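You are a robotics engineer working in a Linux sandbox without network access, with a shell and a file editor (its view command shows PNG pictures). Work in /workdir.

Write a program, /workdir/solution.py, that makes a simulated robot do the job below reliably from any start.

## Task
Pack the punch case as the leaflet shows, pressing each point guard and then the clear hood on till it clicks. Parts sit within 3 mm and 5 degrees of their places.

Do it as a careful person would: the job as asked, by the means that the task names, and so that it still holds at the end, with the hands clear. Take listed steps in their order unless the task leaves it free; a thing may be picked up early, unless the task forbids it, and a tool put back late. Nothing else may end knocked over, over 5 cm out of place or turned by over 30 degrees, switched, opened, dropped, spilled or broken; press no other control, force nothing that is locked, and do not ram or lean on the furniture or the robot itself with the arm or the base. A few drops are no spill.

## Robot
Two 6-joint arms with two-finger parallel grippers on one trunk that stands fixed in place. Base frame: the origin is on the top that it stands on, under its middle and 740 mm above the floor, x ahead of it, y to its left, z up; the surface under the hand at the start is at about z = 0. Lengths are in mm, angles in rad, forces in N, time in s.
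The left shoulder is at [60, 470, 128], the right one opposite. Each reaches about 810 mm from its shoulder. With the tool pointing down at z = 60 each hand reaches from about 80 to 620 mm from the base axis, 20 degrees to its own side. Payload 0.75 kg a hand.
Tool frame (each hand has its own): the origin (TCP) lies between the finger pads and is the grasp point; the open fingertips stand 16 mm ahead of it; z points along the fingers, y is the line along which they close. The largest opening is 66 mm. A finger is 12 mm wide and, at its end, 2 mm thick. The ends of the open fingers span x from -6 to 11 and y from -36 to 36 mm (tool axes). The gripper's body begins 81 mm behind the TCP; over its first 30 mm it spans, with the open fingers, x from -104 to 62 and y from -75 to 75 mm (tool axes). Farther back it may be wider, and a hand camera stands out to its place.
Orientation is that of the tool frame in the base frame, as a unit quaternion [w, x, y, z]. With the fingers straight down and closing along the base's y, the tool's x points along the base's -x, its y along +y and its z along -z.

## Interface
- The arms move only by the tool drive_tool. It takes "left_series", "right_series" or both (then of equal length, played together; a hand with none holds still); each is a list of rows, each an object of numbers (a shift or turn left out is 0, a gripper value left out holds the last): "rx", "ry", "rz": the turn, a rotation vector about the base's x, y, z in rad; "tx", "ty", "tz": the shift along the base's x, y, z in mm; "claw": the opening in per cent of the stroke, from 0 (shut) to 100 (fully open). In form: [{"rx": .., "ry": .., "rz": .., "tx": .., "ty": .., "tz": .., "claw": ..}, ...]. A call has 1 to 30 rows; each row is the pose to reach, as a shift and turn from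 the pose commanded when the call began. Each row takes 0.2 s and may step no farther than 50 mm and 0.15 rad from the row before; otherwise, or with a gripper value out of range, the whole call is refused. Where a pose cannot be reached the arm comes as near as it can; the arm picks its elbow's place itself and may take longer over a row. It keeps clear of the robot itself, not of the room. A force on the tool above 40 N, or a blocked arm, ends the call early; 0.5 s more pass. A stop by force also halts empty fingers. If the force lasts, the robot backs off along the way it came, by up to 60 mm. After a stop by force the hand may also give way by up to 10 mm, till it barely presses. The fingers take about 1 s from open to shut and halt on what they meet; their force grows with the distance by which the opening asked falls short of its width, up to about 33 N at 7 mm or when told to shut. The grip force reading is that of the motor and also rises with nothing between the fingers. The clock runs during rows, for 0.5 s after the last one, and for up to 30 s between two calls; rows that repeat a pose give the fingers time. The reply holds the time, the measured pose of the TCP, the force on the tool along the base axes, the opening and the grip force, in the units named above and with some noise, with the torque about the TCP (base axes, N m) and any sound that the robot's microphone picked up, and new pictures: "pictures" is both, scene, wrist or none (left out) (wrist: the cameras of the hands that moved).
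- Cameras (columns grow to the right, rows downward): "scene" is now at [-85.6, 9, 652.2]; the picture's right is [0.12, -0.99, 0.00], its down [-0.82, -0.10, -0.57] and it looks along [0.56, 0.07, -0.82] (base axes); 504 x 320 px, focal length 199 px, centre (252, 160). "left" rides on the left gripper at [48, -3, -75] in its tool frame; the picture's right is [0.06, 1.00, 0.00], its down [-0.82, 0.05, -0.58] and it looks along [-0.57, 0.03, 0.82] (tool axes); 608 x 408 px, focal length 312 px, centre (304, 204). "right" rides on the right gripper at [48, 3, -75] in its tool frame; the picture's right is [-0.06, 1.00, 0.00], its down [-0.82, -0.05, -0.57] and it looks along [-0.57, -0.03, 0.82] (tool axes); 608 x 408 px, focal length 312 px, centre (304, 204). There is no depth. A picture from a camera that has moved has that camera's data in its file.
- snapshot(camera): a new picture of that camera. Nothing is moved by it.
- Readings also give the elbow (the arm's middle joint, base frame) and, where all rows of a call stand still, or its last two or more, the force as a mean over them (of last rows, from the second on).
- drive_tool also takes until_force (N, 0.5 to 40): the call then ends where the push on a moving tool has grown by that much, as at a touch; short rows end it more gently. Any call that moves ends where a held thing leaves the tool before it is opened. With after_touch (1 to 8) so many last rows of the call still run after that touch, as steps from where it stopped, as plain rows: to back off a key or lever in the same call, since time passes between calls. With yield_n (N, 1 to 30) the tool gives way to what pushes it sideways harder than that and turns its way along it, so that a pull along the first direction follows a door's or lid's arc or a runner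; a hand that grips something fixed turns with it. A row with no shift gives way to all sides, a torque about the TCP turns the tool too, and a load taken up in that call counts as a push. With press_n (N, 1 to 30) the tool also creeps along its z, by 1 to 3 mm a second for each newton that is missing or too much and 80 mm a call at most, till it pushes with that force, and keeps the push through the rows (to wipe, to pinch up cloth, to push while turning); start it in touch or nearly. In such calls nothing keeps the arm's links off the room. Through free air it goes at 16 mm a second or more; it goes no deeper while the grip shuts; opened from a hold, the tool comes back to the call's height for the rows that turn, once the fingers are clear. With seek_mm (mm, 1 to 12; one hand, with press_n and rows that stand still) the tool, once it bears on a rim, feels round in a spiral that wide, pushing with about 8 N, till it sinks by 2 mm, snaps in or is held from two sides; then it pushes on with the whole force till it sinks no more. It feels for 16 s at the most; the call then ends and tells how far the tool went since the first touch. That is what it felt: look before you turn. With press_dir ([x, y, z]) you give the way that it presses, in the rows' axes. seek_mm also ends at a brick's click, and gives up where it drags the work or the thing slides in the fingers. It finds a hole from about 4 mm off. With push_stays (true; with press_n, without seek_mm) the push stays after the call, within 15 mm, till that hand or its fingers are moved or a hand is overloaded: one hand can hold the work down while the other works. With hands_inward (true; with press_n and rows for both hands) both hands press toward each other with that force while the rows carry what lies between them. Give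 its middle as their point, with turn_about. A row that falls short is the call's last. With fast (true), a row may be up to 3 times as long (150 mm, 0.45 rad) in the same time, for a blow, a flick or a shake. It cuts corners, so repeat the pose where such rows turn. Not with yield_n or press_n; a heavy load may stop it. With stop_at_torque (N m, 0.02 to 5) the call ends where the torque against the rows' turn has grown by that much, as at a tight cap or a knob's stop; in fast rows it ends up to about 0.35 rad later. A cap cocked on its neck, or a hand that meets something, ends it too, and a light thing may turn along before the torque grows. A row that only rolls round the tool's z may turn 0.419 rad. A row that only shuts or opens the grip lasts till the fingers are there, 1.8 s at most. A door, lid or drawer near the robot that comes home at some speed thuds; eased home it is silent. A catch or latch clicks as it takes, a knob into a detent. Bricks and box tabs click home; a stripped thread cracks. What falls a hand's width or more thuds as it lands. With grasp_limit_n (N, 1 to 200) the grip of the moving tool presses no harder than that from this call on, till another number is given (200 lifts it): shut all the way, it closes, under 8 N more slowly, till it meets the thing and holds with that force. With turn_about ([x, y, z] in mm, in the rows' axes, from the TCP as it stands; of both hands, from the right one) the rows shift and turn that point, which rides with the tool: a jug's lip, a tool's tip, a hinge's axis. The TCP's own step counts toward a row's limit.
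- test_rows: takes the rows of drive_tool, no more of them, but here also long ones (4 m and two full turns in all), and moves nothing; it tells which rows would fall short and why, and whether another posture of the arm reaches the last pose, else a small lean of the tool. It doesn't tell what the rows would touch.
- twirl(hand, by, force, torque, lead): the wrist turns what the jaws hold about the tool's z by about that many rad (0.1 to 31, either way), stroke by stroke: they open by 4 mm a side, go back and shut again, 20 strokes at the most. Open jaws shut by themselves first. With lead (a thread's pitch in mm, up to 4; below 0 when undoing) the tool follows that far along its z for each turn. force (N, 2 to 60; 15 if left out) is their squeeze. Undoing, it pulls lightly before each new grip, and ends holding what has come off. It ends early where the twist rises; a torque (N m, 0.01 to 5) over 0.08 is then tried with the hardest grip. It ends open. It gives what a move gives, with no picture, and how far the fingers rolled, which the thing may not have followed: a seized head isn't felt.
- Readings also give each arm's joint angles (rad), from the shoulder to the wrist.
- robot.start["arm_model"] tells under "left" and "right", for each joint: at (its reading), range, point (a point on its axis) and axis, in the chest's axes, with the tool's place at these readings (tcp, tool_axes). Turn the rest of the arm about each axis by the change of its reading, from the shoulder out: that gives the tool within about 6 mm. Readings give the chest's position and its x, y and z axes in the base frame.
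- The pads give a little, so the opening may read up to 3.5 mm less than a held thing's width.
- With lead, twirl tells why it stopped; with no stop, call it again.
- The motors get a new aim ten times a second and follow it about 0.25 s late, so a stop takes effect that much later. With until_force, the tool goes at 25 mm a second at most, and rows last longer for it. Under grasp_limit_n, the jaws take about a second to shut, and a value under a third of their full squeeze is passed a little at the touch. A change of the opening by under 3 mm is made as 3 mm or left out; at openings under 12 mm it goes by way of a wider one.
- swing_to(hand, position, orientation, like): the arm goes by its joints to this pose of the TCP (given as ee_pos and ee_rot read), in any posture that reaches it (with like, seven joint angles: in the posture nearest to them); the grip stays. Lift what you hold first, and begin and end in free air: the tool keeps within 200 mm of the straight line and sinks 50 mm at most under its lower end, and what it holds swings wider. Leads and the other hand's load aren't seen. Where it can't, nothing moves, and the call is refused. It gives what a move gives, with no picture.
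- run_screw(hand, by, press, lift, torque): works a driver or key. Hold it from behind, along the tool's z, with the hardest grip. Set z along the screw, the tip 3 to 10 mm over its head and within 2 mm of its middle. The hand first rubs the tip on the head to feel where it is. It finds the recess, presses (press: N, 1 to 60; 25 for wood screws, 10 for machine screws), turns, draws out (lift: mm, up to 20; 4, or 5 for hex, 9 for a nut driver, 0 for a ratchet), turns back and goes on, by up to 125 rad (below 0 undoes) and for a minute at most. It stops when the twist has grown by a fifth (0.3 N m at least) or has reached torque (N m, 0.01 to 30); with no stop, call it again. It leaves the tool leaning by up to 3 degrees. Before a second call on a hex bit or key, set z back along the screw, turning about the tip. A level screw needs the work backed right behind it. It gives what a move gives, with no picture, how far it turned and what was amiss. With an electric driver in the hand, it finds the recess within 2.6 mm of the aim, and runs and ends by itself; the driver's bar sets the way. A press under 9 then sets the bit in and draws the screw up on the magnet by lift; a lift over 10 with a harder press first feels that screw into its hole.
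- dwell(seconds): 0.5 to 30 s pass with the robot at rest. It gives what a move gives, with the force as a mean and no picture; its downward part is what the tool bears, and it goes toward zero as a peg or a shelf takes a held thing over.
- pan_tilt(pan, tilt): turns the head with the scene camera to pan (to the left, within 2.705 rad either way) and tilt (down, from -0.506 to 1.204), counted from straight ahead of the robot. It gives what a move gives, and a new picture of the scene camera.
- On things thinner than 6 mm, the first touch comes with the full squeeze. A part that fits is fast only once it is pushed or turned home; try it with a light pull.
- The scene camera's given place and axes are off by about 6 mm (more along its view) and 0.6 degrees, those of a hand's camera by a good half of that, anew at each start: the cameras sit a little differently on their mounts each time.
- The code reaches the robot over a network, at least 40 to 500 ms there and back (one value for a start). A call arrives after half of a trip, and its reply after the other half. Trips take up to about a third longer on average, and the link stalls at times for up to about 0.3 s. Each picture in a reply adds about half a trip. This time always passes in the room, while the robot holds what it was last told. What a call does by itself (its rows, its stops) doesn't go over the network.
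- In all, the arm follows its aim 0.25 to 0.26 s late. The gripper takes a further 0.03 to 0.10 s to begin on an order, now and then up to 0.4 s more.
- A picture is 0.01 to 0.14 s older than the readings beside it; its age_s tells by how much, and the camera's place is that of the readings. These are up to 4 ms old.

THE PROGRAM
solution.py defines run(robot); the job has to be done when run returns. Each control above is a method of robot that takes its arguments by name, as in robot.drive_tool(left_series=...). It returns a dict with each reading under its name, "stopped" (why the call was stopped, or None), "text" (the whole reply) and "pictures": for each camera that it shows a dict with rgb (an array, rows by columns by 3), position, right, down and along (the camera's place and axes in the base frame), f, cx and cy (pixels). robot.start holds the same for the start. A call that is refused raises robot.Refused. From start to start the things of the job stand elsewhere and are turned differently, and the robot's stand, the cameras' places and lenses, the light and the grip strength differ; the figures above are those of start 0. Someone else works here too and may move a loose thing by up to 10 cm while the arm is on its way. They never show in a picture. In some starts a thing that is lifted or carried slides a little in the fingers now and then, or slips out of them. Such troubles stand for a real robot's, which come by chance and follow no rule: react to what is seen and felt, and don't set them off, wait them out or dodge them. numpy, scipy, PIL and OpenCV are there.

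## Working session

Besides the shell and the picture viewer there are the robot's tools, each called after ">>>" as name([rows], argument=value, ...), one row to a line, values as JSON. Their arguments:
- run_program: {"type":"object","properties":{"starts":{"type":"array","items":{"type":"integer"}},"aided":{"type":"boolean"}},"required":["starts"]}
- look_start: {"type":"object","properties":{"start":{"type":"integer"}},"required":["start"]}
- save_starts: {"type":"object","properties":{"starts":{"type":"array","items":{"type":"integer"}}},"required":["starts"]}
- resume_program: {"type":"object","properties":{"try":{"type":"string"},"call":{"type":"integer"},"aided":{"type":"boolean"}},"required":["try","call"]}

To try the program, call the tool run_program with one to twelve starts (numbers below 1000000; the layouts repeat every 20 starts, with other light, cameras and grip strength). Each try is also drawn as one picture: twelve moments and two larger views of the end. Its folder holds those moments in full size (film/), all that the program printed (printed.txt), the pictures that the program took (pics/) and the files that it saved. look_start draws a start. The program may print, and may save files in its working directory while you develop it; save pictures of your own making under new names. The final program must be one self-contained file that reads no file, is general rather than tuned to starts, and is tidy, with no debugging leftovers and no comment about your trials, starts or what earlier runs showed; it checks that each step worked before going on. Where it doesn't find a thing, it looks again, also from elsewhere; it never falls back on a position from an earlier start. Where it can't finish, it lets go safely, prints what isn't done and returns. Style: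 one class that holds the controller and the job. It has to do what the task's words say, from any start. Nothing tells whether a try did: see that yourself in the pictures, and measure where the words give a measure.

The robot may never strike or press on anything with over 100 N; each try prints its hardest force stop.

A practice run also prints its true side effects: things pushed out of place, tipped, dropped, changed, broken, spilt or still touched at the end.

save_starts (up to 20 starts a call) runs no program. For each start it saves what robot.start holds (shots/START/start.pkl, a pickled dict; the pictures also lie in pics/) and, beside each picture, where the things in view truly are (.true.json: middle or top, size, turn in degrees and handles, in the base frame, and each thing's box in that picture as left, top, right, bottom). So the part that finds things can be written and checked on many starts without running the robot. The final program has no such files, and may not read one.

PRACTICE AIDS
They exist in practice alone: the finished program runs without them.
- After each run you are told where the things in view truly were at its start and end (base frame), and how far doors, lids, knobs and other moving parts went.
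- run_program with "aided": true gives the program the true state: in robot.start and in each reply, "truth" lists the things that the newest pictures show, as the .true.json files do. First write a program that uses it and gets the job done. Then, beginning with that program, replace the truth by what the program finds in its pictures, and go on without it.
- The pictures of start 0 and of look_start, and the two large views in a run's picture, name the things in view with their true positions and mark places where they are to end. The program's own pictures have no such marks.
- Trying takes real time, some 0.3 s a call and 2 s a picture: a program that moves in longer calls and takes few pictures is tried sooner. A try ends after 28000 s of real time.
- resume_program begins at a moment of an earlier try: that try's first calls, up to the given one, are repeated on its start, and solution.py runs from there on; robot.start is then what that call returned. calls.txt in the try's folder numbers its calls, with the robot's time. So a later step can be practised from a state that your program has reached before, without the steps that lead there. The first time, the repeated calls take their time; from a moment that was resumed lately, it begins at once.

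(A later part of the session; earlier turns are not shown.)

```bash
cd /workdir; cat src/n_look.py src/o_stock.py src/r_hood.py
```

```text
    # ------------------------------------------------------------ looking

    def find_world(self):
        """Parks both arms and finds the board with the scene camera."""
        for arm in self.arms:
            self.follow(arm, paced(arm.hand, arm.q, PARKED), opening=STROKE)
            self.renew_aim(arm)
        for pan, tilt in ((0, 1.05), (0.25, 0.9), (-0.25, 0.9), (0, 1.2)):
            world = locate_world(new_view(self.robot.pan_tilt(pan=pan, tilt=tilt)["pictures"]["scene"]))
            if world:
                self.world.origin, self.world.axes = world.origin, world.axes
                return
        raise Stuck("the board is not to be seen")

    def view_from(self, arm):
        """The hand's picture in the last reply, located in the world."""
        view, other = new_view(self.reply["pictures"][arm.hand]), self.other(arm)
        view.arm, view.q, view.opening = arm, arm.q, arm.opening
        view.clear = finger_mask(arm, arm.opening)
        view.blockers = robot_stand(self.world) + arm_solids(true_arm(other, other.q), other.opening)
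        sight = sight_of(arm, view)
        view.rings, view.located = ring_mask(view), sight is not None
        if sight:
            arm.sights.append(sight)
            recalibrate(arm)
            colour = board_colour(view)
            if colour is not None:
                arm.board_colours.append(colour)
                arm.gain = np.float32(BOARD_COLOUR / np.median(arm.board_colours, 0))
        return view

    def picture(self, arm):
        self.grip(arm, None, pictures="wrist")
        return self.view_from(arm)

    def lookouts(self, arm, targets, distances, margin):
        """Postures, with their camera poses, from which the hand's camera has one of the targets in view."""
        pick, count = self.random.uniform, 12000
        axes = tool_axes(pick(-np.pi, np.pi, count), pick(-1.1, 0.9, count))
        sights = axes @ rot_y(-pick(0.35, 0.85, count))
        at = targets[self.random.integers(len(targets), size=count)] - pick(*distances, count)[:, None] * sights[..., 2]
        q = joints_for(arm, at - axes @ arm.lens_at, axes)
        able = np.flatnonzero(joint_room(q) > 0.05)
        able = able[self.room(arm, q[able], self.balls(arm, STROKE)) > margin][:300]
        clear = finger_mask(arm, STROKE)
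        return q[able], [Bag(**{**vars(arm.lens), "at": a, "axes": b, "clear": clear})
                         for a, b in zip(at[able], axes[able] @ arm.lens_axes)]

    def look_from(self, arm, q, corners=None):
        self.travel(arm, q, 22, STROKE, "wrist", corners)
        return self.view_from(arm)

    def vantages(self, arm, thing, points, distances, merit, margin):
        """Postures from which the camera shows these points of a thing, with the worth of each."""
        q, lenses = self.lookouts(arm, points.mean(0)[None], distances, margin)
        if not lenses:
            return []
        eyes = np.array([lens.at for lens in lenses])
        hidden = np.any([hides(solid, eyes[:, None], points) for solid in self.solids(arm, thing)], 0)
        shown = (np.array([in_sight(lens, project(lens, points)) for lens in lenses]) & ~hidden).mean(1)
        anchors = np.array([min(in_sight(lens, project(lens, FIXED_EDGES[0][::4])).sum() / 30, 1) for lens in lenses])
        worth = shown ** 2 * merit(unit(eyes - thing.centre)) * 200 / norm(eyes - thing.centre)
        worth *= (1 + 0.3 * anchors) / (1 + 0.06 * np.abs(q - arm.q).max(1))
        return [(worth[k], arm, q[k]) for k in np.argsort(-worth)[:4]]

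    def look_at(self, arms, thing, distances, merit, margin=22, points=None):
        """A picture of the thing, from the direction of most merit that one of these arms can get to; or None."""
        points = skin(thing) if points is None else points
        options = [option for arm in arms for option in self.vantages(arm, thing, points, distances, merit, margin)]
        for worth, arm, q in sorted(options, key=lambda option: -option[0]):
            corners = worth > 0.01 and self.route(arm, q, 22, STROKE)
            if corners:
                return self.look_from(arm, q, corners)
        return None

    def look_round(self, thing, views):
        """Adds a picture of the thing from a new side."""
        views += filter(None, [self.look_at(self.arms, thing, (230, 340) if thing.kind is HOOD else (160, 260),
                                            lambda ways: norm(ways[:, :2]) * (0.1 + freshness(ways, thing.centre, views)))])

    def survey(self, arm, count):
        """Takes pictures of the arm's side of the table, each from where it adds the most."""
        cells = np.stack(grid(np.arange(-280, 200, 30.0), np.arange(-440, 441, 30.0), [15.0]), -1)
        worth = np.where(gap_to(BOARD, cells) < 100, 1.0, 0.4) * (cells[:, 1] * SIDE[arm.hand] < 60)
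        pick = self.random.uniform
        targets = np.c_[pick(-170, 170, 1500), -SIDE[arm.hand] * pick(-20, 360, 1500), np.full(1500, 15)]
        q, lenses = self.lookouts(arm, targets, (250, 330), 38)
        axes, screens = np.array([lens.axes for lens in lenses]), solids_of(self.hood) if self.hood else []

        def shown(view):
            return visible(view, cells, screens) * np.clip((330 / norm(cells - view.at)) ** 3, 0, 1)

        shows = np.array([shown(lens) for lens in lenses])
        anchored = np.array([visible(lens, HOLES).sum() >= 5 and visible(lens, FIXED_EDGES[0]).sum() > 300 for lens in lenses])
        for _ in range(count):
            score = shows @ (worth * 0.45 ** sum((shown(view) for view in self.views), np.zeros(len(cells))))
            for view in self.views:
                score *= np.clip(norm(turn_of(axes @ view.axes.T)) / 0.9, 0.1 if view.arm is arm else 1, 1)
            score *= np.where(anchored | (len(arm.sights) >= 5), 1, 0.01) / (1 + 0.08 * np.abs(q - arm.q).max(1))
            self.views.append(self.look_from(arm, q[score.argmax()]))
        if len(arm.sights) < 4:
            raise Stuck(f"the {arm.hand} hand's camera does not find the board")
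        views = [view for view in self.views if view.arm is arm]
        for view in views:
            view.clear = finger_mask(arm, view.opening)
        if len(arm.sights) <= len(views):
            arm.sights = list(filter(None, (sight_of(arm, view) for view in views)))
            recalibrate(arm)

    # ------------------------------------------------------------ knowing what lies where

    def take_stock(self):
        """Looks over the whole table and finds the leaflet, the hood and every part anew."""
        self.views = []
        for arm in self.arms:
            self.park(self.other(arm))
            self.survey(arm, 8)
        self.park(self.arms[1])
        self.leaflet = find_leaflet(self.views)
        if len(self.done) >= LAST and self.find_in(LAST, self.views):
            self.hood = None
            return
        self.hood, self.loose = None, []
        for index, slot in enumerate(SLOTS[:LAST]):
            views = views_of(slot.centre + (slot.kind in PUNCHES) * 12 * UP, self.views, self.scenery(), 6)
            if index not in self.packed or not self.still_there(self.packed[index], views, *self.packed.values()):
                if slot.on is None or slot.on in self.packed:
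                    self.find_in(index, views)
                if index not in self.packed:
                    self.done.discard(index)
        self.hood = find_hood(self.views, self.leaflet, self.scenery())
        self.loose = find_parts(self.views, self.scenery())

    def find_in(self, index, views):
        """Books the slot's thing as packed, be it not yet pressed home, if the pictures show it there."""
        slot = SLOTS[index]
        self.packed.pop(index, None)
        blockers = self.scenery(*self.packed.values(), self.hood) if index == LAST else self.scenery()
        found = [fit_pose(new_thing(slot.kind, slot.centre + height * UP, slot.axes), views,
                          spread_of(1.5, [1, 1, 3]), (3, 2, 1.5, 1), blockers) for height in (0, 4, 8)]
        thing = max(found, key=lambda thing: thing.support)
        self.found_in = thing
        if thing.support > 0.4 and norm((thing.centre - slot.centre)[:2]) < 3 and angle(thing.axes[:, 2], UP) < 5 * DEG:
            self.packed[index] = thing
        return index in self.packed

    def still_there(self, thing, views, *without):
        """False if the pictures show the thing's place without it."""
        check = fit_pose(Bag(**vars(thing)), views, spread_of(2, 1), (2.5, 1.5), self.scenery(thing, *without))
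        return check.sought < 14 or check.support > 0.25

    def inspect(self, part):
        """Looks closely at a loose part: what it is, how it lies, and which end is its top."""
        options, views = rests(PUNCHES, 0, 90) if part.kind in PUNCHES else rests([part.kind], 0, 55, 90), []
        for _ in range(5):
            dark, shown = hollowness(part, views, self.scenery(part))
            want = np.where(shown < 1.5, 1.0, 0.25) * (not part.facing)

            def merit(ways):
                ends = (np.clip(ways @ part.axes[:, 2:] * [-1, 1], 0, 0.8) ** 2 * want).max(1) + 0.02
                return (ends if want.any() else norm(ways[:, :2])) * (0.2 + freshness(ways, part.centre, views))

            view = self.look_at(self.arms, part, (120, 200), merit)
            if not view:
                break
            views.append(view)
            seen = identify(part.centre + part.kind.pieces[0][2] * part.axes[:, 2], options,
                            views + views_of(part.centre, self.views, self.scenery(part), 3), self.scenery(part))
            if not seen or not self.still_there(seen, [view], part):
                raise Lost(f"the {part.kind.name} is not where it was")
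            part.kind, part.centre, part.axes, part.support, part.views = seen.kind, seen.centre, seen.axes, seen.support, views
            if self.tell_facing(part, views):
                return
        raise Stuck(f"cannot tell how the {part.kind.name} lies")

    def inspect_hood(self):
        """Looks at the loose hood from three sides."""
        hood, views = self.hood, []
        if not hood:
            raise Lost("the hood is not to be seen")
        for _ in range(3):
            self.look_round(hood, views)
        seen = hood_near(hood.centre, lengthwise(hood), lies(hood), views, self.scenery(hood))
        if not seen:
            raise Lost("the hood is not where it was")
        hood.centre, hood.support, hood.views = seen.centre, seen.support, views
        hood.axes = seen.axes @ rot_y(np.pi * (seen.axes[:, 2] @ hood.axes[:, 2] < 0))
        return hood

    def tell_facing(self, part, views):
        """Turns the part's z towards its closed end. False if the pictures leave that open."""
        if part.kind in PUNCHES:
            return True
        dark, shown = hollowness(part, views, self.scenery(part))
        hollow = np.where(shown > 1, (dark > 0.6) * 1.0 - (dark < 0.15), 0)
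        if shown.min() > 1 and abs(dark[0] - dark[1]) > 0.2:
            hollow = dark
        self.facing_seen = (dark, shown)
        if hollow[1] > hollow[0]:
            part.axes = part.axes @ rot_y(np.pi)
        part.facing = hollow[0] != hollow[1] or (part.kind is CANISTER and shown.min() > 1)
        return part.facing


    # ------------------------------------------------------------ standing the hood up

    def upright_hood(self):
        """Finds the hood, and rolls it over till it stands on its open side."""
        for _ in range(7):
            hood = self.inspect_hood()
            if not hood.facing:
                hood.axes = hood.axes @ rot_y(0 if self.closed_on_top(hood) else np.pi)
                hood.facing = True
            if hood.axes[2, 2] > 0.9:
                return hood
            self.roll_hood(hood)
        raise Stuck("the hood cannot be stood up")

    def closed_on_top(self, hood):
        """Whether the hood's z points to its closed side: felt if it stands, else judged by eye."""
        if lies(hood):
            return self.judge_side(hood)
        top = hood.centre + HOOD.half * UP
        arm = self.touch(top, 8)
        closed = self.fingertip(arm)[2] > top[2] - 4
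        self.rise(arm, 40)
        return closed == (hood.axes[2, 2] > 0)

    def judge_side(self, hood):
        return True

    def best_pinch(self, hood, spot, roll):
        """The lean and tip of the two hands that leave the most room to take the hood to a spot with this roll."""
        legs, solids = hood_way(hood, spot, roll), self.scenery(self.hood) + out_of_bounds(self.world)
        rows, ends = np.vstack(legs)[::3], np.array([legs[0][0], legs[-1][-1]])
        balls, late = held_balls(HOOD, np.zeros(3), rot_z(-lengthwise(hood)) @ hood.axes), np.vstack(legs[1:])[::3]
        middles = late[:, None, :3] + balls[:, :3] @ back(rot_z(late[:, 3]) @ rot_y(late[:, 4]))
        room = min((gap_to(solid, middles) - balls[:, 3]).min() for solid in off_floor(solids)) + 12
        best = Bag(worth=-np.inf)
        for lean, middle in zip(*grid(np.array([32, 24, 45]) * DEG, np.array([0, -7, -14, -21, 7, 14]) * DEG)):
            tip_over, cost = middle - roll / 2, 3 * abs(middle) + 6 * abs(lean - 32 * DEG) - self.chance(())
            q = [np.vstack([joints_for(arm, *end_hold(arm.hand, some, lean, tip_over, out)) for some, out in
                            ((rows, 0), (ends, 0), (ends, 15), (ends + [0, 0, 55, 0, 0], 15))]) for arm in self.arms]
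            least = min(room, 16, 120 * joint_room(np.array(q)).min())
            for arm, path in zip(self.arms, q):
                if least > max(3, best.worth + cost) and room > 11:
                    least = min(least, self.room(arm, path, self.balls(arm, SPREAD), solids).min())
            if least > max(3, best.worth + cost) and room > 11:
                best = Bag(worth=least - cost, spot=spot, roll=roll, lean=lean, tip_over=tip_over)
        return best

    def plan_roll(self, hood):
        """The best way to roll the hood a quarter turn towards upright, or first to carry it where that can be done."""
        along = hood.axes[:, 2] @ rot_z(lengthwise(hood))[:, 0]
        plans = []
        for spot in ROLLING_SPOTS:
            onward = self.ease(hood, Bag(centre=spot + HOOD.half * UP, axes=np.eye(3))) > 10
            for roll in ([-np.sign(along) * np.pi / 2] if lies(hood) else [np.pi / 2, -np.pi / 2]) if onward else ():
                plans.append(self.best_pinch(hood, spot, roll))
                if norm((hood.centre - spot)[:2]) > 25:
                    plans.append(self.best_pinch(hood, spot, 0.0))
                    later = self.best_pinch(rolled_onto(hood, spot, 0), spot, roll)
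                    plans[-1].worth = min(plans[-1].worth + 3, later.worth) - 4
        best = max(plans, key=lambda plan: plan.worth, default=None)
        if not best or best.worth == -np.inf:
            raise Stuck("no room to take the hood by its ends")
        return best

    def both(self, plan, rows, out, forces):
        """Takes both hands along rows of the hood's way, squeezing with these forces."""
        aims, forces = [], np.interp(np.arange(len(rows) + 4), [0, len(rows)], forces)
        for arm in self.arms:
            path = joints_for(arm, *end_hold(arm.hand, rows, plan.lean, plan.tip_over, out))
            inward = SIDE[arm.hand] * rot_z(rows[:, 3])[..., 1]
            pushes = np.array([self.push(arm, q, LEADING_TIP, way) for q, way in zip(path, inward)])
            aims.append((arm, self.leads(arm, path)[0] + forces[:, None] * pushes[[0, *range(len(rows)), -1, -1, -1]]))
        if not self.drive(aims):
            raise Stuck(self.trouble)
        return [self.fingertip(arm, LEADING_TIP) for arm in self.arms]

    def roll_hood(self, hood):
        """Takes the hood by its ends, between the fingertips of both hands, and rolls it."""
        plan, views = self.plan_roll(hood), list(hood.views)

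        def by_ends(arm, row, out, up):
            return [pose[0] for pose in end_hold(arm.hand, row[None] + [0, 0, up, 0, 0], plan.lean, plan.tip_over, out)]

        for arm in self.arms:
            self.hover(arm, *by_ends(arm, hood_way(hood, plan.spot, 0)[0][0], 15, 55), opening=SPREAD, pictures="wrist")
            views.append(self.view_from(arm))
        if not self.still_there(hood, views[-2:]):
            raise Lost("the hood is not where it was")
        fit_pose(hood, views, rest_spread(hood), (2, 1.5), self.scenery(hood))
        legs = hood_way(hood, plan.spot, plan.roll)
        first, last = legs[0][0], legs[-1][-1] - [0, 0, 2.5, 0, 0]
        for arm in self.arms:
            self.slide(arm, *by_ends(arm, first, 12, 2))
            self.settle(arm, *by_ends(arm, first, 7, 0), LEADING_TIP, 1.5, 1.5, 1.5 * DEG)
        self.both(plan, np.array([first] * 6), np.linspace(6, 0, 6)[:, None], (0, 0))
        tips = self.both(plan, np.array([first] * 8), 0, (0, SQUEEZE))
        for leg in legs[:-1]:
            if abs(norm(tips[0] - tips[1]) - 2 * HOOD.size[1]) > 7:
                self.both(plan, leg[[0] * 6], np.linspace(0, 16, 6)[:, None], (SQUEEZE / 2, 0))
                raise Lost("the hood is not between the hands")
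            tips = self.both(plan, leg, 0, (SQUEEZE, SQUEEZE))
        last[2] -= np.mean(tips, 0)[2] - legs[-1][0, 2]
        self.both(plan, np.linspace(legs[-1][0], last, 6), 0, (SQUEEZE, SQUEEZE))
        self.both(plan, np.array([last] * 6), 0, (SQUEEZE, 0))
        self.both(plan, np.array([last] * 8), np.linspace(1, 15, 8)[:, None], (0, 0))
        self.hood = rolled_onto(hood, plan.spot, plan.roll)
        self.hood.facing = lies(self.hood)
        for arm in self.arms:
            self.slide(arm, *by_ends(arm, last, 15, 55))
```

```bash
cd /workdir; cat src/p_hands.py src/t_job.py src/z_run.py
```

```text
    # ------------------------------------------------------------ planning moves

    def chance(self, shape):
        """After setbacks choices are partly left to chance, so that another way gets tried."""
        return self.random.normal(0, min(self.setbacks, 3), shape)

    def choices(self, thing, pose, *without):
        """For both arms and every hold, how well the hand can have the thing at this pose."""
        solids = self.scenery(thing, *without) + out_of_bounds(self.world)
        return [stances(arm, pose, holds, solids, 0, self.chance) for arm in self.arms for holds in holds_of(thing.kind)]

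    def ease(self, thing, pose):
        """The worth of the best hold on a thing at this pose."""
        return max(some.worth.max() for some in self.choices(thing, pose))

    def free_spots(self, thing, count, along=np.zeros(3)):
        """Level places on the board or the table with much room for the thing, which reaches so far along."""
        reach = (HOOD.size[0] if thing.kind is HOOD else thing.kind.half) + 14
        spots = np.stack(grid(np.arange(-210, 121, 10.0), np.arange(-350, 351, 10.0), [0.0]), -1)
        line = np.linspace(-1, 1, 7 if along.any() else 1)[:, None] * along
        heights = ground(spots[:, None] + (line[:, None] + reach * heading(np.arange(8) * np.pi / 4)).reshape(-1, 3))
        spots[:, 2] = heights.max(1)
        room = np.min([gap_to(solid, spots[:, None] + line + height * UP).min(1) for height in (8, 70)
                       for solid in off_floor(self.scenery(thing)) + out_of_bounds(self.world)], 0)
        worth = np.minimum(room, reach + 55) - 0.04 * norm(spots[:, :2]) + 0.5 * spots[:, 2]
        able, chosen = (np.ptp(heights, axis=1) == 0) & (room > reach + 8), []
        while able.any() and len(chosen) < count:
            chosen.append(spots[able][worth[able].argmax()])
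            able &= norm(spots - chosen[-1]) > 110
        return chosen

    def resting_places(self, thing):
        """Free places where the thing may be stood or laid down."""
        kind, turns = thing.kind, rot_z(np.arange(8) * np.pi / 4)
        if kind is HOOD:
            return [Bag(centre=spot + kind.half * UP, axes=axes) for axes in turns[:4]
                    for spot in self.free_spots(thing, 3, 85 * axes[:, 1])]
        ways = [(np.eye(3), kind.half)] + [(axes @ rot_y(np.pi / 2), kind.radius) for axes in turns]
        return [Bag(centre=spot + height * UP, axes=axes) for spot in self.free_spots(thing, 5) for axes, height in ways]

    def plan(self, thing, slot, *without):
        """The next move for a thing: to its slot, or else to a place from which it is better taken."""
        here, there = self.choices(thing, thing, *without), self.choices(thing, lowest_pose(slot), *without)
        best = best_move(here, there)
        if best:
            best.to = slot
        if (best and best.worth > 14) or max(some.worth.max() for some in here) == -np.inf:
            return best
        for place in self.resting_places(thing):
            between = self.choices(thing, place, *without)
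            first, second = best_move(here, between), best_move(between, there)
            if first:
                both = (first.worth, second.worth if second else -60)
                first.to, first.worth = place, 0.7 * min(both) + 0.3 * max(both) - 12 + 4 * place.axes[2, 2]
                best = first if not best or first.worth > best.worth else best
        return best

    def target(self, arm, places):
        """The best pose at one of these places for the thing as it now sits in the fingers; or None."""
        holds = Bag(centre=arm.hold.centre[None], axes=arm.hold.axes[None], width=arm.hold.width,
                    rolls=holds_of(arm.held.kind)[0].rolls)
        solids = self.scenery() + out_of_bounds(self.world)
        ways = [(stances(arm, lowest_pose(place), holds, solids, 2, self.chance), place) for place in places]
        ways = [(way.worth[0] - 0.01 * norm(place.centre - arm.held.centre), way, place) for way, place in ways]
        worth, way, place = max(ways, key=lambda row: row[0], default=(-np.inf, None, None))
        return Bag(centre=place.centre.copy(), axes=way.axes[0]) if worth > -np.inf else None

    # ------------------------------------------------------------ taking and putting

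    def hover(self, arm, tcp, axes, **options):
        """Travels to a pose of the tool; the other arm leaves first if it is close to there."""
        goal, other = joints_for(arm, tcp, axes), self.other(arm)
        if joint_room(goal) < -0.08:
            raise Stuck("out of reach")
        if self.room(arm, goal, solids=arm_solids(true_arm(other, other.q), STROKE))[0] < 35:
            self.park(other)
        self.travel(arm, goal, **options)

    def take(self, thing, move):
        """Grips the thing and lifts it."""
        arm, hold, roll = move.arm, move.hold, thing.axes.T @ move.axes
        pads = hold.centre + thing.kind.grip_at * hold.axes[:, 2]
        tcp, axes = tool_for(thing.centre, thing.axes @ roll, hold.centre, hold.axes)
        rise = max(top_of(thing) + 26 - tcp[2], 28)
        self.hover(arm, tcp + rise * way_out(axes), axes, opening=hold.width + 24, pictures="wrist")
        view = self.view_from(arm)
        if not self.still_there(thing, [view]):
            raise Lost(f"the {thing.kind.name} is not where it was")
        fit_pose(thing, thing.views + [view], rest_spread(thing), (1.5, 1), self.scenery(thing))
        tcp, axes = tool_for(thing.centre, thing.axes @ roll, hold.centre, hold.axes)
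        self.slide(arm, tcp + 0.7 * rise * way_out(axes), axes, opening=hold.width + GAPE + 4 * (thing.kind is HOOD))
        self.settle(arm, tcp + 0.7 * rise * way_out(axes), axes, pads, 1.5, 3, 2 * DEG)
        self.slide(arm, tcp + 3 * way_out(axes), axes)
        self.settle(arm, tcp, axes, pads, 0.8, 0.7, 1.2 * DEG if thing.kind is HOOD else 2 * DEG)
        self.grip(arm, 0)
        self.grip(arm, 0)
        if not -3.6 < arm.opening - hold.width < 1:
            raise Lost(f"the fingers did not close on the {thing.kind.name}")
        now, was = true_arm(arm, arm.q), thing.centre
        squared = np.array([0, 1, 0] if abs(hold.axes[1, 2]) > 0.5 else [1, 0, 1])
        arm.held, arm.hold = thing, Bag(centre=(was - now.tcp) @ now.axes * [1, 0, 1], width=hold.width,
                                        axes=align(hold.axes[:, 2], thing.axes[:, 2] @ now.axes * squared) @ hold.axes)
        self.slide(arm, now.tcp + 40 * UP, now.axes, pictures="wrist")
        self.glance(arm)
        risen = (self.in_hand(arm).centre - was)[2]
        if risen < 6:
            self.let_go(arm)
            raise Lost(f"the {thing.kind.name} slid through the fingers")
        if risen < 30:
            self.slide(arm, now.tcp + (78 - risen) * UP, now.axes)

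    def see_hold(self, arm, views):
        """Measures how the thing sits in the fingers, from pictures taken in the present pose."""
        thing, now = self.in_hand(arm), true_arm(arm, arm.q)
        kind, pivot = thing.kind, now.tcp + now.axes @ [PAD_MIDDLE, 0, 10]
        if arm.opening < 3:
            raise Lost(f"the {kind.name} has slipped out")
        open_views = [Bag(**{**vars(view), "clear": arm.lens.clear}) if view.arm is arm and kind is not HOOD else view
                      for view in views]

        def score(centres, axes):
            edges = evidence(kind, centres, axes, open_views)[0]
            return edges / 100 if kind is HOOD else edges / 32 + cover(kind, centres, axes, open_views)

        def fitted(centre, axes, slack):
            spread = spread_of([0.7, 2 * slack, 0.7], [0.7 * slack, 0.5, 0.7 * slack], now.axes)
            return fit_pose(Bag(**{**vars(thing), "centre": centre, "axes": axes}), views, spread,
                            (3, 2, 1.5, 1)[slack == 1:], self.scenery(thing, *self.packed.values() if kind is HOOD else ()))

        swings = np.arange(-40, 41, 5) * (0.4 if kind is HOOD else 1) * DEG
        aside, down, swing = grid(np.arange(-14, 14.1, 2), np.arange(-10, min(kind.half + 6, 41), 2), swings)
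        level = unit(cross(now.axes[:, 1], UP))
        shifts = aside[:, None] * level + down[:, None] * cross(now.axes[:, 1], level)
        swings = turn(swing[:, None] * now.axes[:, 1])
        centres = pivot + apply(swings, thing.centre - pivot + shifts)
        k = (score(centres, swings @ thing.axes) - 0.004 * norm(shifts) - 0.1 * np.abs(swing)).argmax()
        poses = [fitted(thing.centre, thing.axes, 1), fitted(thing.centre, thing.axes, 3),
                 fitted(centres[k], swings[k] @ thing.axes, 3)]
        scores = score(np.array([pose.centre for pose in poses]), np.array([pose.axes for pose in poses]))
        scores += np.array([pose.support * pose.sought for pose in poses]) / (poses[0].sought + 20)
        scores -= np.array([0, 0.2, 0.35]) / len(views) ** 1.5
        best = poses[scores.argmax()]
        self.seen_hold = (poses, scores, thing.centre.copy(), thing.axes.copy())
        if len(views) > 1 or best is not poses[0]:
            arm.hold.centre, arm.hold.axes = (best.centre - now.tcp) @ now.axes, now.axes.T @ best.axes

    def glance(self, arm):
        """Checks the hold in the hand's picture of the last reply."""
        self.see_hold(arm, [self.view_from(arm)])

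    def watch(self, arm):
        """Measures the hold in pictures from its own hand and, from across the fingers, from the other."""
        thing, across = self.in_hand(arm), true_arm(arm, arm.q).axes[:, 1]
        points = skin(thing)
        points = np.repeat(points, np.where(points[:, 2] < thing.centre[2] - 2, 4, 1), 0)
        side = self.look_at([self.other(arm)], thing, (230, 340) if thing.kind is HOOD else (150, 300),
                            lambda ways: 0.05 + (ways @ across) ** 2, 26, points)
        views = [self.picture(arm)] + ([side] if side else [])
        self.see_hold(arm, views)
        return views

    def dip(self, arm, q, depth):
        """The step of the shoulder, which moves most smoothly, that lowers the tool by the depth."""
        return np.eye(6)[1] * depth / -jacobian(arm.hand, q)[2, 1]

    def lower(self, arm, depth):
        self.follow(arm, np.linspace(arm.q, arm.q + self.dip(arm, arm.q, depth), int(abs(depth) / 2.5) + 2)[1:], free=False)

    def over(self, arm, target, height):
        """The tool's pose that holds the thing at this height over its target."""
        return tool_for(target.centre + height * UP, target.axes, arm.hold.centre, arm.hold.axes)

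    def height(self, arm, target):
        return self.in_hand(arm).centre[2] - target.centre[2]

    def sink(self, arm, target, heights):
        """Lowers the held thing through these heights over its target, till something bears it."""
        for height in heights:
            self.slide(arm, *self.over(arm, target, height), step=3, free=False)
            if self.height(arm, target) > height + 2.5:
                break

    def set_down(self, arm, place=None):
        """Puts the held thing down on this level place, or on another if that suits the hold no longer."""
        target = (place and self.target(arm, [place])) or self.target(arm, self.resting_places(arm.held))
        if not target:
            raise Stuck(f"no place to put the {arm.held.kind.name} down")
        self.hover(arm, *self.over(arm, target, 35))
        self.watch(arm)
        self.slide(arm, *self.over(arm, target, 8))
        self.settle(arm, *self.over(arm, target, 5), arm.hold.centre, 2, 1, (0.7 if arm.held.kind is HOOD else 1.2) * DEG)
        self.lower(arm, self.height(arm, target) + 1.5)
        self.let_go(arm)

    def insert(self, arm, slot):
        """Brings the held thing into its slot from above, as far as it goes freely."""
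        thing, under, target = arm.held, self.packed.get(slot.on), self.target(arm, [slot])
        if not target:
            raise Stuck(f"the {thing.kind.name} sits badly in the fingers")
        self.hover(arm, *self.over(arm, target, slot.free + 32), pictures="wrist")
        self.glance(arm)
        if slot.free > slot.entry:
            self.watch(arm)
            self.slide(arm, *self.over(arm, target, slot.free + 14))
            self.settle(arm, *self.over(arm, target, slot.free + 12), arm.hold.centre, 1.2, 3, 0.7 * DEG)
        for aside in (0, 0, 1.4, -1.4, 2.6, -2.6):
            self.slide(arm, *self.over(arm, target, slot.entry + 7))
            views = self.watch(arm)
            if under:
                fit_pose(under, views, spread_of([1, 1, 1], [0.7, 0.7, 0.3]), (2, 1.5, 1), self.scenery(under))
            middle = under.centre + under.kind.half * under.axes[:, 2] if under else slot.centre
            target.centre[:2] = (middle + aside * cross(true_arm(arm, arm.q).axes[:, 1], UP))[:2]
            q = joints_for(arm, *self.over(arm, target, slot.entry))
            above = true_arm(arm, q - self.dip(arm, q, 3))
            foot = arm.hold.centre - thing.kind.half * arm.hold.axes[:, 2]
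            self.settle(arm, above.tcp, above.axes, foot, 0.35, 1.2, 0.35 * DEG if thing.kind is HOOD else 1 * DEG)
            self.lower(arm, self.height(arm, target) - slot.entry + 8)
            if self.height(arm, target) < slot.entry - 4:
                self.sink(arm, target, slot.steps)
                return self.let_go(arm)
            self.lower(arm, -9)
        raise Stuck(f"the {thing.kind.name} does not go in")

    def let_go(self, arm):
        """Opens the fingers a little and draws them up."""
        thing, now = self.in_hand(arm), true_arm(arm, arm.q)
        self.follow(arm, arm.q, free=False)
        self.grip(arm, arm.hold.width + GAPE)
        arm.held = None
        self.slide(arm, now.tcp + max(top_of(thing) + 30 - now.tcp[2], 30) * way_out(now.axes), now.axes)

    def touch(self, point, depth):
        """Lowers shut fingertips onto a point and aims them this far below it. Returns the arm."""
        arm = min(self.arms, key=lambda arm: norm(true_arm(arm, arm.q).shoulder - point))
        away = point - true_arm(arm, arm.q).shoulder
        for lean in np.arange(0, 25, 4) * DEG:
            axes = tool_axes(np.arctan2(away[1], away[0]), lean)
            tcp = point - axes @ FINGERTIP
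            if joints_for(arm, tcp, axes)[2] > 1.15:
                break
        self.hover(arm, tcp + 28 * UP, axes, opening=2)
        self.slide(arm, tcp + 7 * UP, axes)
        self.settle(arm, tcp + 5 * UP, axes, FINGERTIP, 0.8, 1.5, 2 * DEG)
        self.lower(arm, self.fingertip(arm)[2] - point[2] + depth)
        return arm

    def fingertip(self, arm, point=FINGERTIP):
        now = true_arm(arm, arm.q)
        return now.tcp + now.axes @ point

    def rise(self, arm, height):
        now = true_arm(arm, arm.q)
        self.slide(arm, now.tcp + height * way_out(now.axes), now.axes)

    def press(self, thing, most):
        """Presses on a thing's top, harder and harder, till it clicks or the force is this much."""
        arm, clicks = self.touch(thing.centre + thing.kind.half * thing.axes[:, 2], 1), self.clicks
        touching, give = arm.aim, self.push(arm, arm.q, FINGERTIP, -UP)
        for force in range(6, most + 1, 5):
            aim = touching + force * give
            going = self.drive([(arm, np.vstack([np.linspace(arm.aim, aim, 5)[1:], [aim] * 3]))])
            if self.clicks > clicks or not going:
                break
        self.drive([(arm, np.linspace(arm.aim, touching - self.dip(arm, arm.q, 3), 7)[1:])])
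        self.rise(arm, 35)

    # ------------------------------------------------------------ the job

    def next_part(self, kind):
        """The loose part of this kind that is best taken, looked at closely."""
        looked = []
        while True:
            parts = [part for part in self.loose if part.kind is kind]
            doubtful = [part for part in self.loose if kind in PUNCHES and part.kind in PUNCHES
                        and not any(part is other for other in looked)]
            if not parts and not doubtful:
                raise Lost(f"no {kind.name} is to be seen")
            part = (max(parts, key=lambda part: max(self.ease(part, part), -20) + 20 * part.support) if parts
                    else min(doubtful, key=lambda part: part.support))
            self.inspect(part)
            looked.append(part)
            if part.kind is kind:
                return part

    def make_room(self, thing, slot):
        """Moves the neighbour out of the way that keeps the hands from a thing."""
        near = [other for other in [self.hood, *self.loose] if other and other is not thing]
        near.sort(key=lambda other: gap_to(solids_of(other)[0], thing.centre))
        other = next((other for other in near[:3] if self.plan(thing, slot, other)), near[0] if near else None)
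        if other is None:
            raise Stuck(f"no way to take the {thing.kind.name}")
        if other is self.hood:
            self.upright_hood()
        else:
            self.inspect(other)
        here, moves = self.choices(other, other), []
        for place in self.resting_places(other):
            move = best_move(here, self.choices(other, place))
            if move and norm(place.centre - thing.centre) > 130:
                moves.append((move.worth + 0.2 * min(self.elbow_room(other, place), 120), move, place))
        if not moves:
            raise Stuck(f"no way to move the {other.kind.name} aside")
        _, move, place = max(moves, key=lambda row: row[0])
        self.take(other, move)
        self.set_down(move.arm, place)

    def elbow_room(self, thing, place):
        """How far the thing would be, at this place, from the case and the other loose parts."""
        solid = solids_of(new_thing(thing.kind, place.centre, place.axes))[0]
        return gap_to(solid, np.vstack([HOLES, *(part.centre for part in self.loose if part is not thing)])).min()

    def check(self, index):
        """Looks at a slot from two sides and returns the thing in it."""
        slot, views = SLOTS[index], []
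        for _ in range(4):
            self.look_round(self.packed.get(index) or new_thing(slot.kind, slot.centre, slot.axes), views)
            if len(views) > 1 and self.find_in(index, views):
                return self.packed[index]
        raise Lost(f"the {slot.kind.name} is not in its place")

    def fill(self, index):
        """Gets a slot's part into it, by way of other places where it can't go there at once."""
        slot, clicks = SLOTS[index], self.clicks
        for _ in range(6):
            if index in self.packed:
                break
            thing = self.upright_hood() if index == LAST else self.next_part(slot.kind)
            move = self.plan(thing, slot)
            if not move:
                self.make_room(thing, slot)
                continue
            self.take(thing, move)
            if move.to is not slot:
                self.set_down(move.arm, move.to)
                continue
            clicks = self.clicks
            self.insert(move.arm, slot)
            self.loose = [other for other in self.loose if other is not thing]
            self.packed[index], self.hood = thing, None if index == LAST else self.hood
        for attempt in range(3):
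            proud = (self.check(index).centre - slot.centre)[2]
            clicked = self.clicks > clicks or (attempt > 0 and proud < 0.2)
            if proud < 2 and (clicked or not slot.snaps):
                return self.done.add(index)
            if attempt < 2:
                self.press(self.packed[index], 31 if slot.snaps else 11)
        raise Stuck(f"the {slot.kind.name} does not go home")

    def come_clear(self, arm):
        """Backs a hand out of whatever it was doing, and puts down what it still holds."""
        if arm.held and arm.opening < 3:
            arm.held = None
        if not arm.held:
            self.grip(arm, arm.opening + GAPE)
        if self.room(arm, arm.q)[0] < 20:
            self.rise(arm, 45 + (SLOTS[LAST].free if arm.held and arm.held.kind is HOOD else 0))
        if arm.held:
            self.set_down(arm)

    def let_down(self, arm):
        """Lowers what the hand holds where it is, till something bears it, and lets go."""
        for _ in range(40):
            before = self.fingertip(arm)[2]
            self.lower(arm, 8)
            if self.fingertip(arm)[2] > before - 4:
                break
        self.let_go(arm)

    def recover(self):
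        """Frees both hands after a setback."""
        for arm in sorted(self.arms, key=lambda arm: bool(arm.held)):
            for step in (self.come_clear, self.come_clear, self.let_down):
                try:
                    step(arm) if arm.held or step == self.come_clear else None
                    break
                except self.troubles as trouble:
                    print(f"while freeing the {arm.hand} hand: {trouble}")

    def pack(self):
        """Fills the slots in the leaflet's order. After a setback it frees the hands and looks anew."""
        known = False
        while len(self.done) < len(SLOTS) and self.setbacks <= PATIENCE:
            try:
                if not self.world.origin.any():
                    self.find_world()
                if not known:
                    self.take_stock()
                known = True
                self.fill(min(set(range(len(SLOTS))) - self.done))
                self.setbacks = 0
            except self.troubles as trouble:
                print(f"setback: {trouble}")
                self.setbacks, known = self.setbacks + 1, False
                self.recover()
        for arm in self.arms:
            try:
                self.park(arm)
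            except self.troubles as trouble:
                print(f"the {arm.hand} arm stays where it is: {trouble}")
        missing = [slot.kind.name for index, slot in enumerate(SLOTS) if index not in self.done]
        print("not done: " + ", ".join(missing) if missing else "the case is packed")


def run(robot):
    Packer(robot).pack()
```

```bash
cd /workdir; cat dev/harness.py dev/x_all.py dev/sub.py tr.sh dev/off.py; ls dev runs
```

```text
# ---- development harness
import sys, pickle, time, traceback, builtins
np.set_printoptions(precision=2, suppress=True, linewidth=170)
class Tap:
    def __init__(s, robot):
        s._r = robot; s.start = robot.start; s.Refused = robot.Refused; s.log = [('start', {}, robot.start)]; s.n = 0
    def __getattr__(s, name):
        def call(**k):
            t = time.time(); r = getattr(s._r, name)(**k); s.n += 1
            e = {a: b for a, b in r.items() if a != 'pictures'}; e['_dt'] = time.time() - t
            if name == 'pan_tilt': e['pictures'] = r['pictures']
            s.log.append((name, {}, e))
            if r.get('stopped'): say('STOPPED', r['stopped'])
            for l in r.get('text', '').split('\n'):
                if l and not l.startswith(('left', 'right', 'clock', 'chest', 'head', 'stop', 'picture', 'truth', 'hardest')): say('TEXT', l[:160])
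            return r
        return call
LOG = open('trace.txt', 'w'); TAP = [None]
def say(*a):
    builtins.print(TAP[0].n if TAP[0] else 0, *a, file=LOG, flush=True)
def slim(v):
    d = dict(vars(v)); d.pop('rgb', None); d.pop('clear', None); d.pop('rings', None); d['hand'] = d.pop('arm').hand; return Bag(**d)
class Dev(Packer):
    def __init__(s, robot):
        TAP[0] = Tap(robot); s.shots = []; s.marks = []
        super().__init__(TAP[0])
    def view_from(s, arm):
        v = super().view_from(arm); v.raw = s.reply['pictures'][arm.hand]['rgb']; v.n = s.robot.n
        v.fit = arm.fit.copy(); v.truth = s.reply.get('truth'); s.shots.append(v)
        at, ax = true_camera(arm, arm.q)
        say('view', len(s.shots) - 1, arm.hand, v.located, v.agreement, 'off %.2f deg' % np.degrees(norm(turn_of(v.axes @ ax.T))), v.at - at)
        return v
    def dump(s):
        arms = [Bag(**{k: x for k, x in vars(a).items() if k not in ('sights',)}) for a in s.arms]
        pickle.dump(Bag(log=s.robot.log, shots=[slim(v) for v in s.shots], arms=arms, world=s.world, marks=s.marks), open('log.pkl', 'wb'))
def run(robot):
    p = Dev(robot); t = time.time(); c = time.process_time()
    try: experiment(p)
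    except Exception: say(traceback.format_exc()); builtins.print(traceback.format_exc()[-150:])
    finally: p.dump(); say('real %.0f cpu %.0f' % (time.time() - t, time.process_time() - c))
def wrap(name, after=None):
    base = getattr(Packer, name)
    def f(s, *a, **k):
        r = base(s, *a, **k)
        if after: after(s, r, *a, **k)
        return r
    setattr(Dev, name, f)
def tilt(ax): return np.degrees(angle(ax[:, 2], UP))
def _hold(s, r, arm, views):
    poses, scores, c0, a0 = s.seen_hold; T = true_arm(arm, arm.q).axes; t = poses[scores.argmax()]
    say('hold n%d' % len(views), scores, 'd %s turn %s sup %.2f/%d' % (((t.centre - c0) @ T).round(1), np.degrees(turn_of(align(a0[:, 2], t.axes[:, 2])) @ T).round(1), t.support, t.sought), 'open', arm.opening)
    t = s.in_hand(arm); s.marks.append(('hold', [k for k, v in enumerate(s.shots) if any(v is w for w in views)], t.kind.name, t.centre.copy(), t.axes.copy()))
wrap('see_hold', _hold)
def _settle(s, r, arm, tcp, axes, point=np.zeros(3), *a, **k):
    now = true_arm(arm, arm.q); say('settle %.2f' % r, tcp + axes @ point - now.tcp - now.axes @ point)
wrap('settle', _settle)
def _lower(s, r, arm, depth, **k):
    if not arm.held: return
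    t = s.in_hand(arm); say('lower %.1f foot' % depth, t.centre - t.kind.half * t.axes[:, 2], 'tilt %.1f' % tilt(t.axes), 'F', s.reply[arm.hand + '_ft_force'])
wrap('lower', _lower)
wrap('tell_facing', lambda s, r, part, views: part.kind not in PUNCHES and say('facing', r, *s.facing_seen))
wrap('inspect', lambda s, r, part: say('inspected', part.kind.name, part.centre, part.axes[:, 2], '%.2f' % part.support))
wrap('grip', lambda s, r, arm, o, **k: o is not None and say('grip', o, '->', arm.opening, s.reply[arm.hand + '_grasp_force']))
def say_move(s, m, part, goal, *w):
    say('MOVE', part.kind.name, m and '%s w%.0f lean %.0f wd %.0f %s' % (m.arm.hand, m.worth, np.degrees(np.arctan2(m.hold.axes[0, 2], -m.hold.axes[2, 2])), m.hold.width, 'direct' if m.to is goal else ('via', m.to.centre, m.to.axes[:, 2])))
wrap('plan', say_move)
def _sink(s, r, arm, place, heights):
    t = s.in_hand(arm); say('sunk', t.centre - place.centre, 'tilt %.1f' % tilt(t.axes), s.reply[arm.hand + '_ft_force'])
wrap('sink', _sink)
def _in(s, r, index, views):
    t = s.found_in; say('IN', index, index in s.packed, t.centre - SLOTS[index].centre, 'tilt %.1f sup %.2f/%d' % (tilt(t.axes), t.support, t.sought))
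wrap('find_in', _in)
def _stock(s, r):
    for t in [s.leaflet, s.hood] + s.loose: say('stock', t and (t.kind.name + ' %s %s %.2f' % (t.centre.round(), t.axes[:, 2].round(1), t.support)))
wrap('take_stock', _stock)
def _drive(s, r, aims, *a, **k):
    s.robot.log[-1][2]['_aims'] = [a.aim.copy() for a in s.arms]
    if sys._getframe(2).f_code.co_name == 'press':
        arm = aims[0][0]; now = true_arm(arm, arm.q); say('  tip', now.tcp + now.axes @ FINGERTIP, s.reply[arm.hand + '_ft_force'], 'lag', (1000 * (arm.aim - arm.q - droop(arm.hand, arm.q) - arm.sag)).round())
wrap('drive', _drive)

wrap('inspect_hood', lambda s, r: say('hood', r.centre, r.axes[:, 2], 'yaw %.1f sup %.2f' % (np.degrees(lengthwise(r)), r.support)))
wrap('closed_on_top', lambda s, r, h: say('closed', r))
wrap('plan_roll', lambda s, r, h: say('ROLL w%.0f' % r.worth, r.spot, np.degrees([r.roll, r.lean, r.tip_over])))
wrap('both', lambda s, r, plan, rows, out, f: say('both', f, rows[-1], *r, 'gap %.1f' % norm(r[0] - r[1]), s.reply['left_ft_force'], s.reply['right_ft_force']))
wrap('touch', lambda s, r, point, d: say('touch', point, d, s.fingertip(r)))
def _fill(s, index):
    say('=== slot', index); Packer.fill(s, index)
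Dev.fill = _fill
def _recover(s):
    say('SETBACK', traceback.format_exc().strip().split('\n')[-1], [f.name for f in traceback.extract_tb(sys.exc_info()[2]) if f.name not in ('f', '_fill')][1:]); Packer.recover(s)
Dev.recover = _recover
def print(*a):
    say('PRINT', *a); builtins.print(*a)
def experiment(p):
    p.pack()
def sub(f,a,b,n=1):
    f='/workdir/'+f; s=open(f).read(); assert s.count(a)>=1,(f,a); open(f,'w').write(s.replace(a,b) if n==0 else s.replace(a,b,n))
def between(f,a,z,b):
    """replace from marker a up to (not including) marker z"""
    f='/workdir/'+f; s=open(f).read(); i=s.index(a); j=s.index(z,i) if z else len(s); open(f,'w').write(s[:i]+b+s[j:])
#!/bin/bash
# tr.sh RUN FROM TO : trace lines between two call numbers, squeezed
awk -v a=$2 -v b=$3 '$1 ~ /^[0-9]+$/ && $1>=a && $1<=b' /workdir/runs/$1/trace.txt | grep -v -E "${4:- view }" | sed -e 's/  */ /g; s/\[ /[/g; s/ \]/]/g' | cut -c1-170
import sys,glob,pickle,time
import numpy as np
from PIL import Image
np.set_printoptions(precision=2,suppress=True,linewidth=170)
for f in sorted(glob.glob('/workdir/src/[a-l]_*.py')): exec(compile(open(f).read(),f,'exec'))
exec(compile(''.join(open(f).read() for f in sorted(glob.glob('/workdir/src/[m-y]_*.py'))),'cls','exec'))
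def load(run):
    d=sorted(glob.glob(f'/workdir/runs/{run}'))[-1];R=pickle.load(open(d+'/log.pkl','rb'));R.dir=d
    for v in R.shots:
        v.arm=R.arms[HANDS.index(v.hand)];v.rgb=cv2.GaussianBlur(v.raw.astype(np.float32)/255,(0,0),.7);v.clear=finger_mask(v.arm,v.opening);v.rings=ring_mask(v)
    for a in R.arms:
        if not hasattr(a,'gain'):a.gain=(BOARD_COLOUR/np.median([c for c in (board_colour(v) for v in R.shots if v.arm is a) if c is not None],0)).astype(np.float32)
    return R
RUNS=[r.split('/')[-1] for r in sorted(glob.glob('/workdir/runs/01[01]_*'))]
dev:
base0.py
carve.py
e1.py
e2.py
e3.py
e4.py
e5.py
e6.py
e7.py
geo0.py
geo1.py
geo2.py
geo3.py
geo4.py
geo5.py
geo6.py
harness.py
kin.py
kin0.py
lg.py
mont.py
off.py
ov.py
plot.py
sub.py
t1.py
t10.py
t11.py
t12.py
t13.py
t14.py
t15.py
t16.py
t17.py
t18.py
t19.py
t2.py
t20.py
t21.py
t22.py
t23.py
t24.py
t25.py
t26.py
t27.py
t28.py
t29.py
t3.py
t30.py
t31.py
t32.py
t33.py
t34.py
t35.py
t36.py
t37.py
t38.py
t39.py
t4.py
t40.py
t41.py
t42.py
t43.py
t44.py
t45.py
t46.py
t47.py
t48.py
t49.py
t5.py
t50.py
t51.py
t52.py
t53.py
t54.py
t55.py
t6.py
t7.py
t8.py
t9.py
trk.py
trk2.py
trk3.py
x_all.py
x_close.py
x_guard.py
x_probe.py
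x_punch.py
x_survey.py

runs:
002_start5
003_start0
003_start2
004_start14
004_start19
004_start5
005_start2
006_start2
007_start5
008_start2
008_start5
009_start5
010_start1
010_start15
010_start9
011_start0
011_start11
011_start13
011_start14
011_start18
011_start3
011_start8
012_start15
012_start3
012_start8
012_start9
013_start1
013_start15
013_start8
014_start0
014_start1
014_start11
014_start15
014_start9
015_start0
015_start1
015_start11
015_start15
015_start9
016_start0
016_start1
016_start11
016_start12
016_start7
017_start0
017_start3
018_start0
018_start1
018_start14
018_start3
018_start5
018_start9
```

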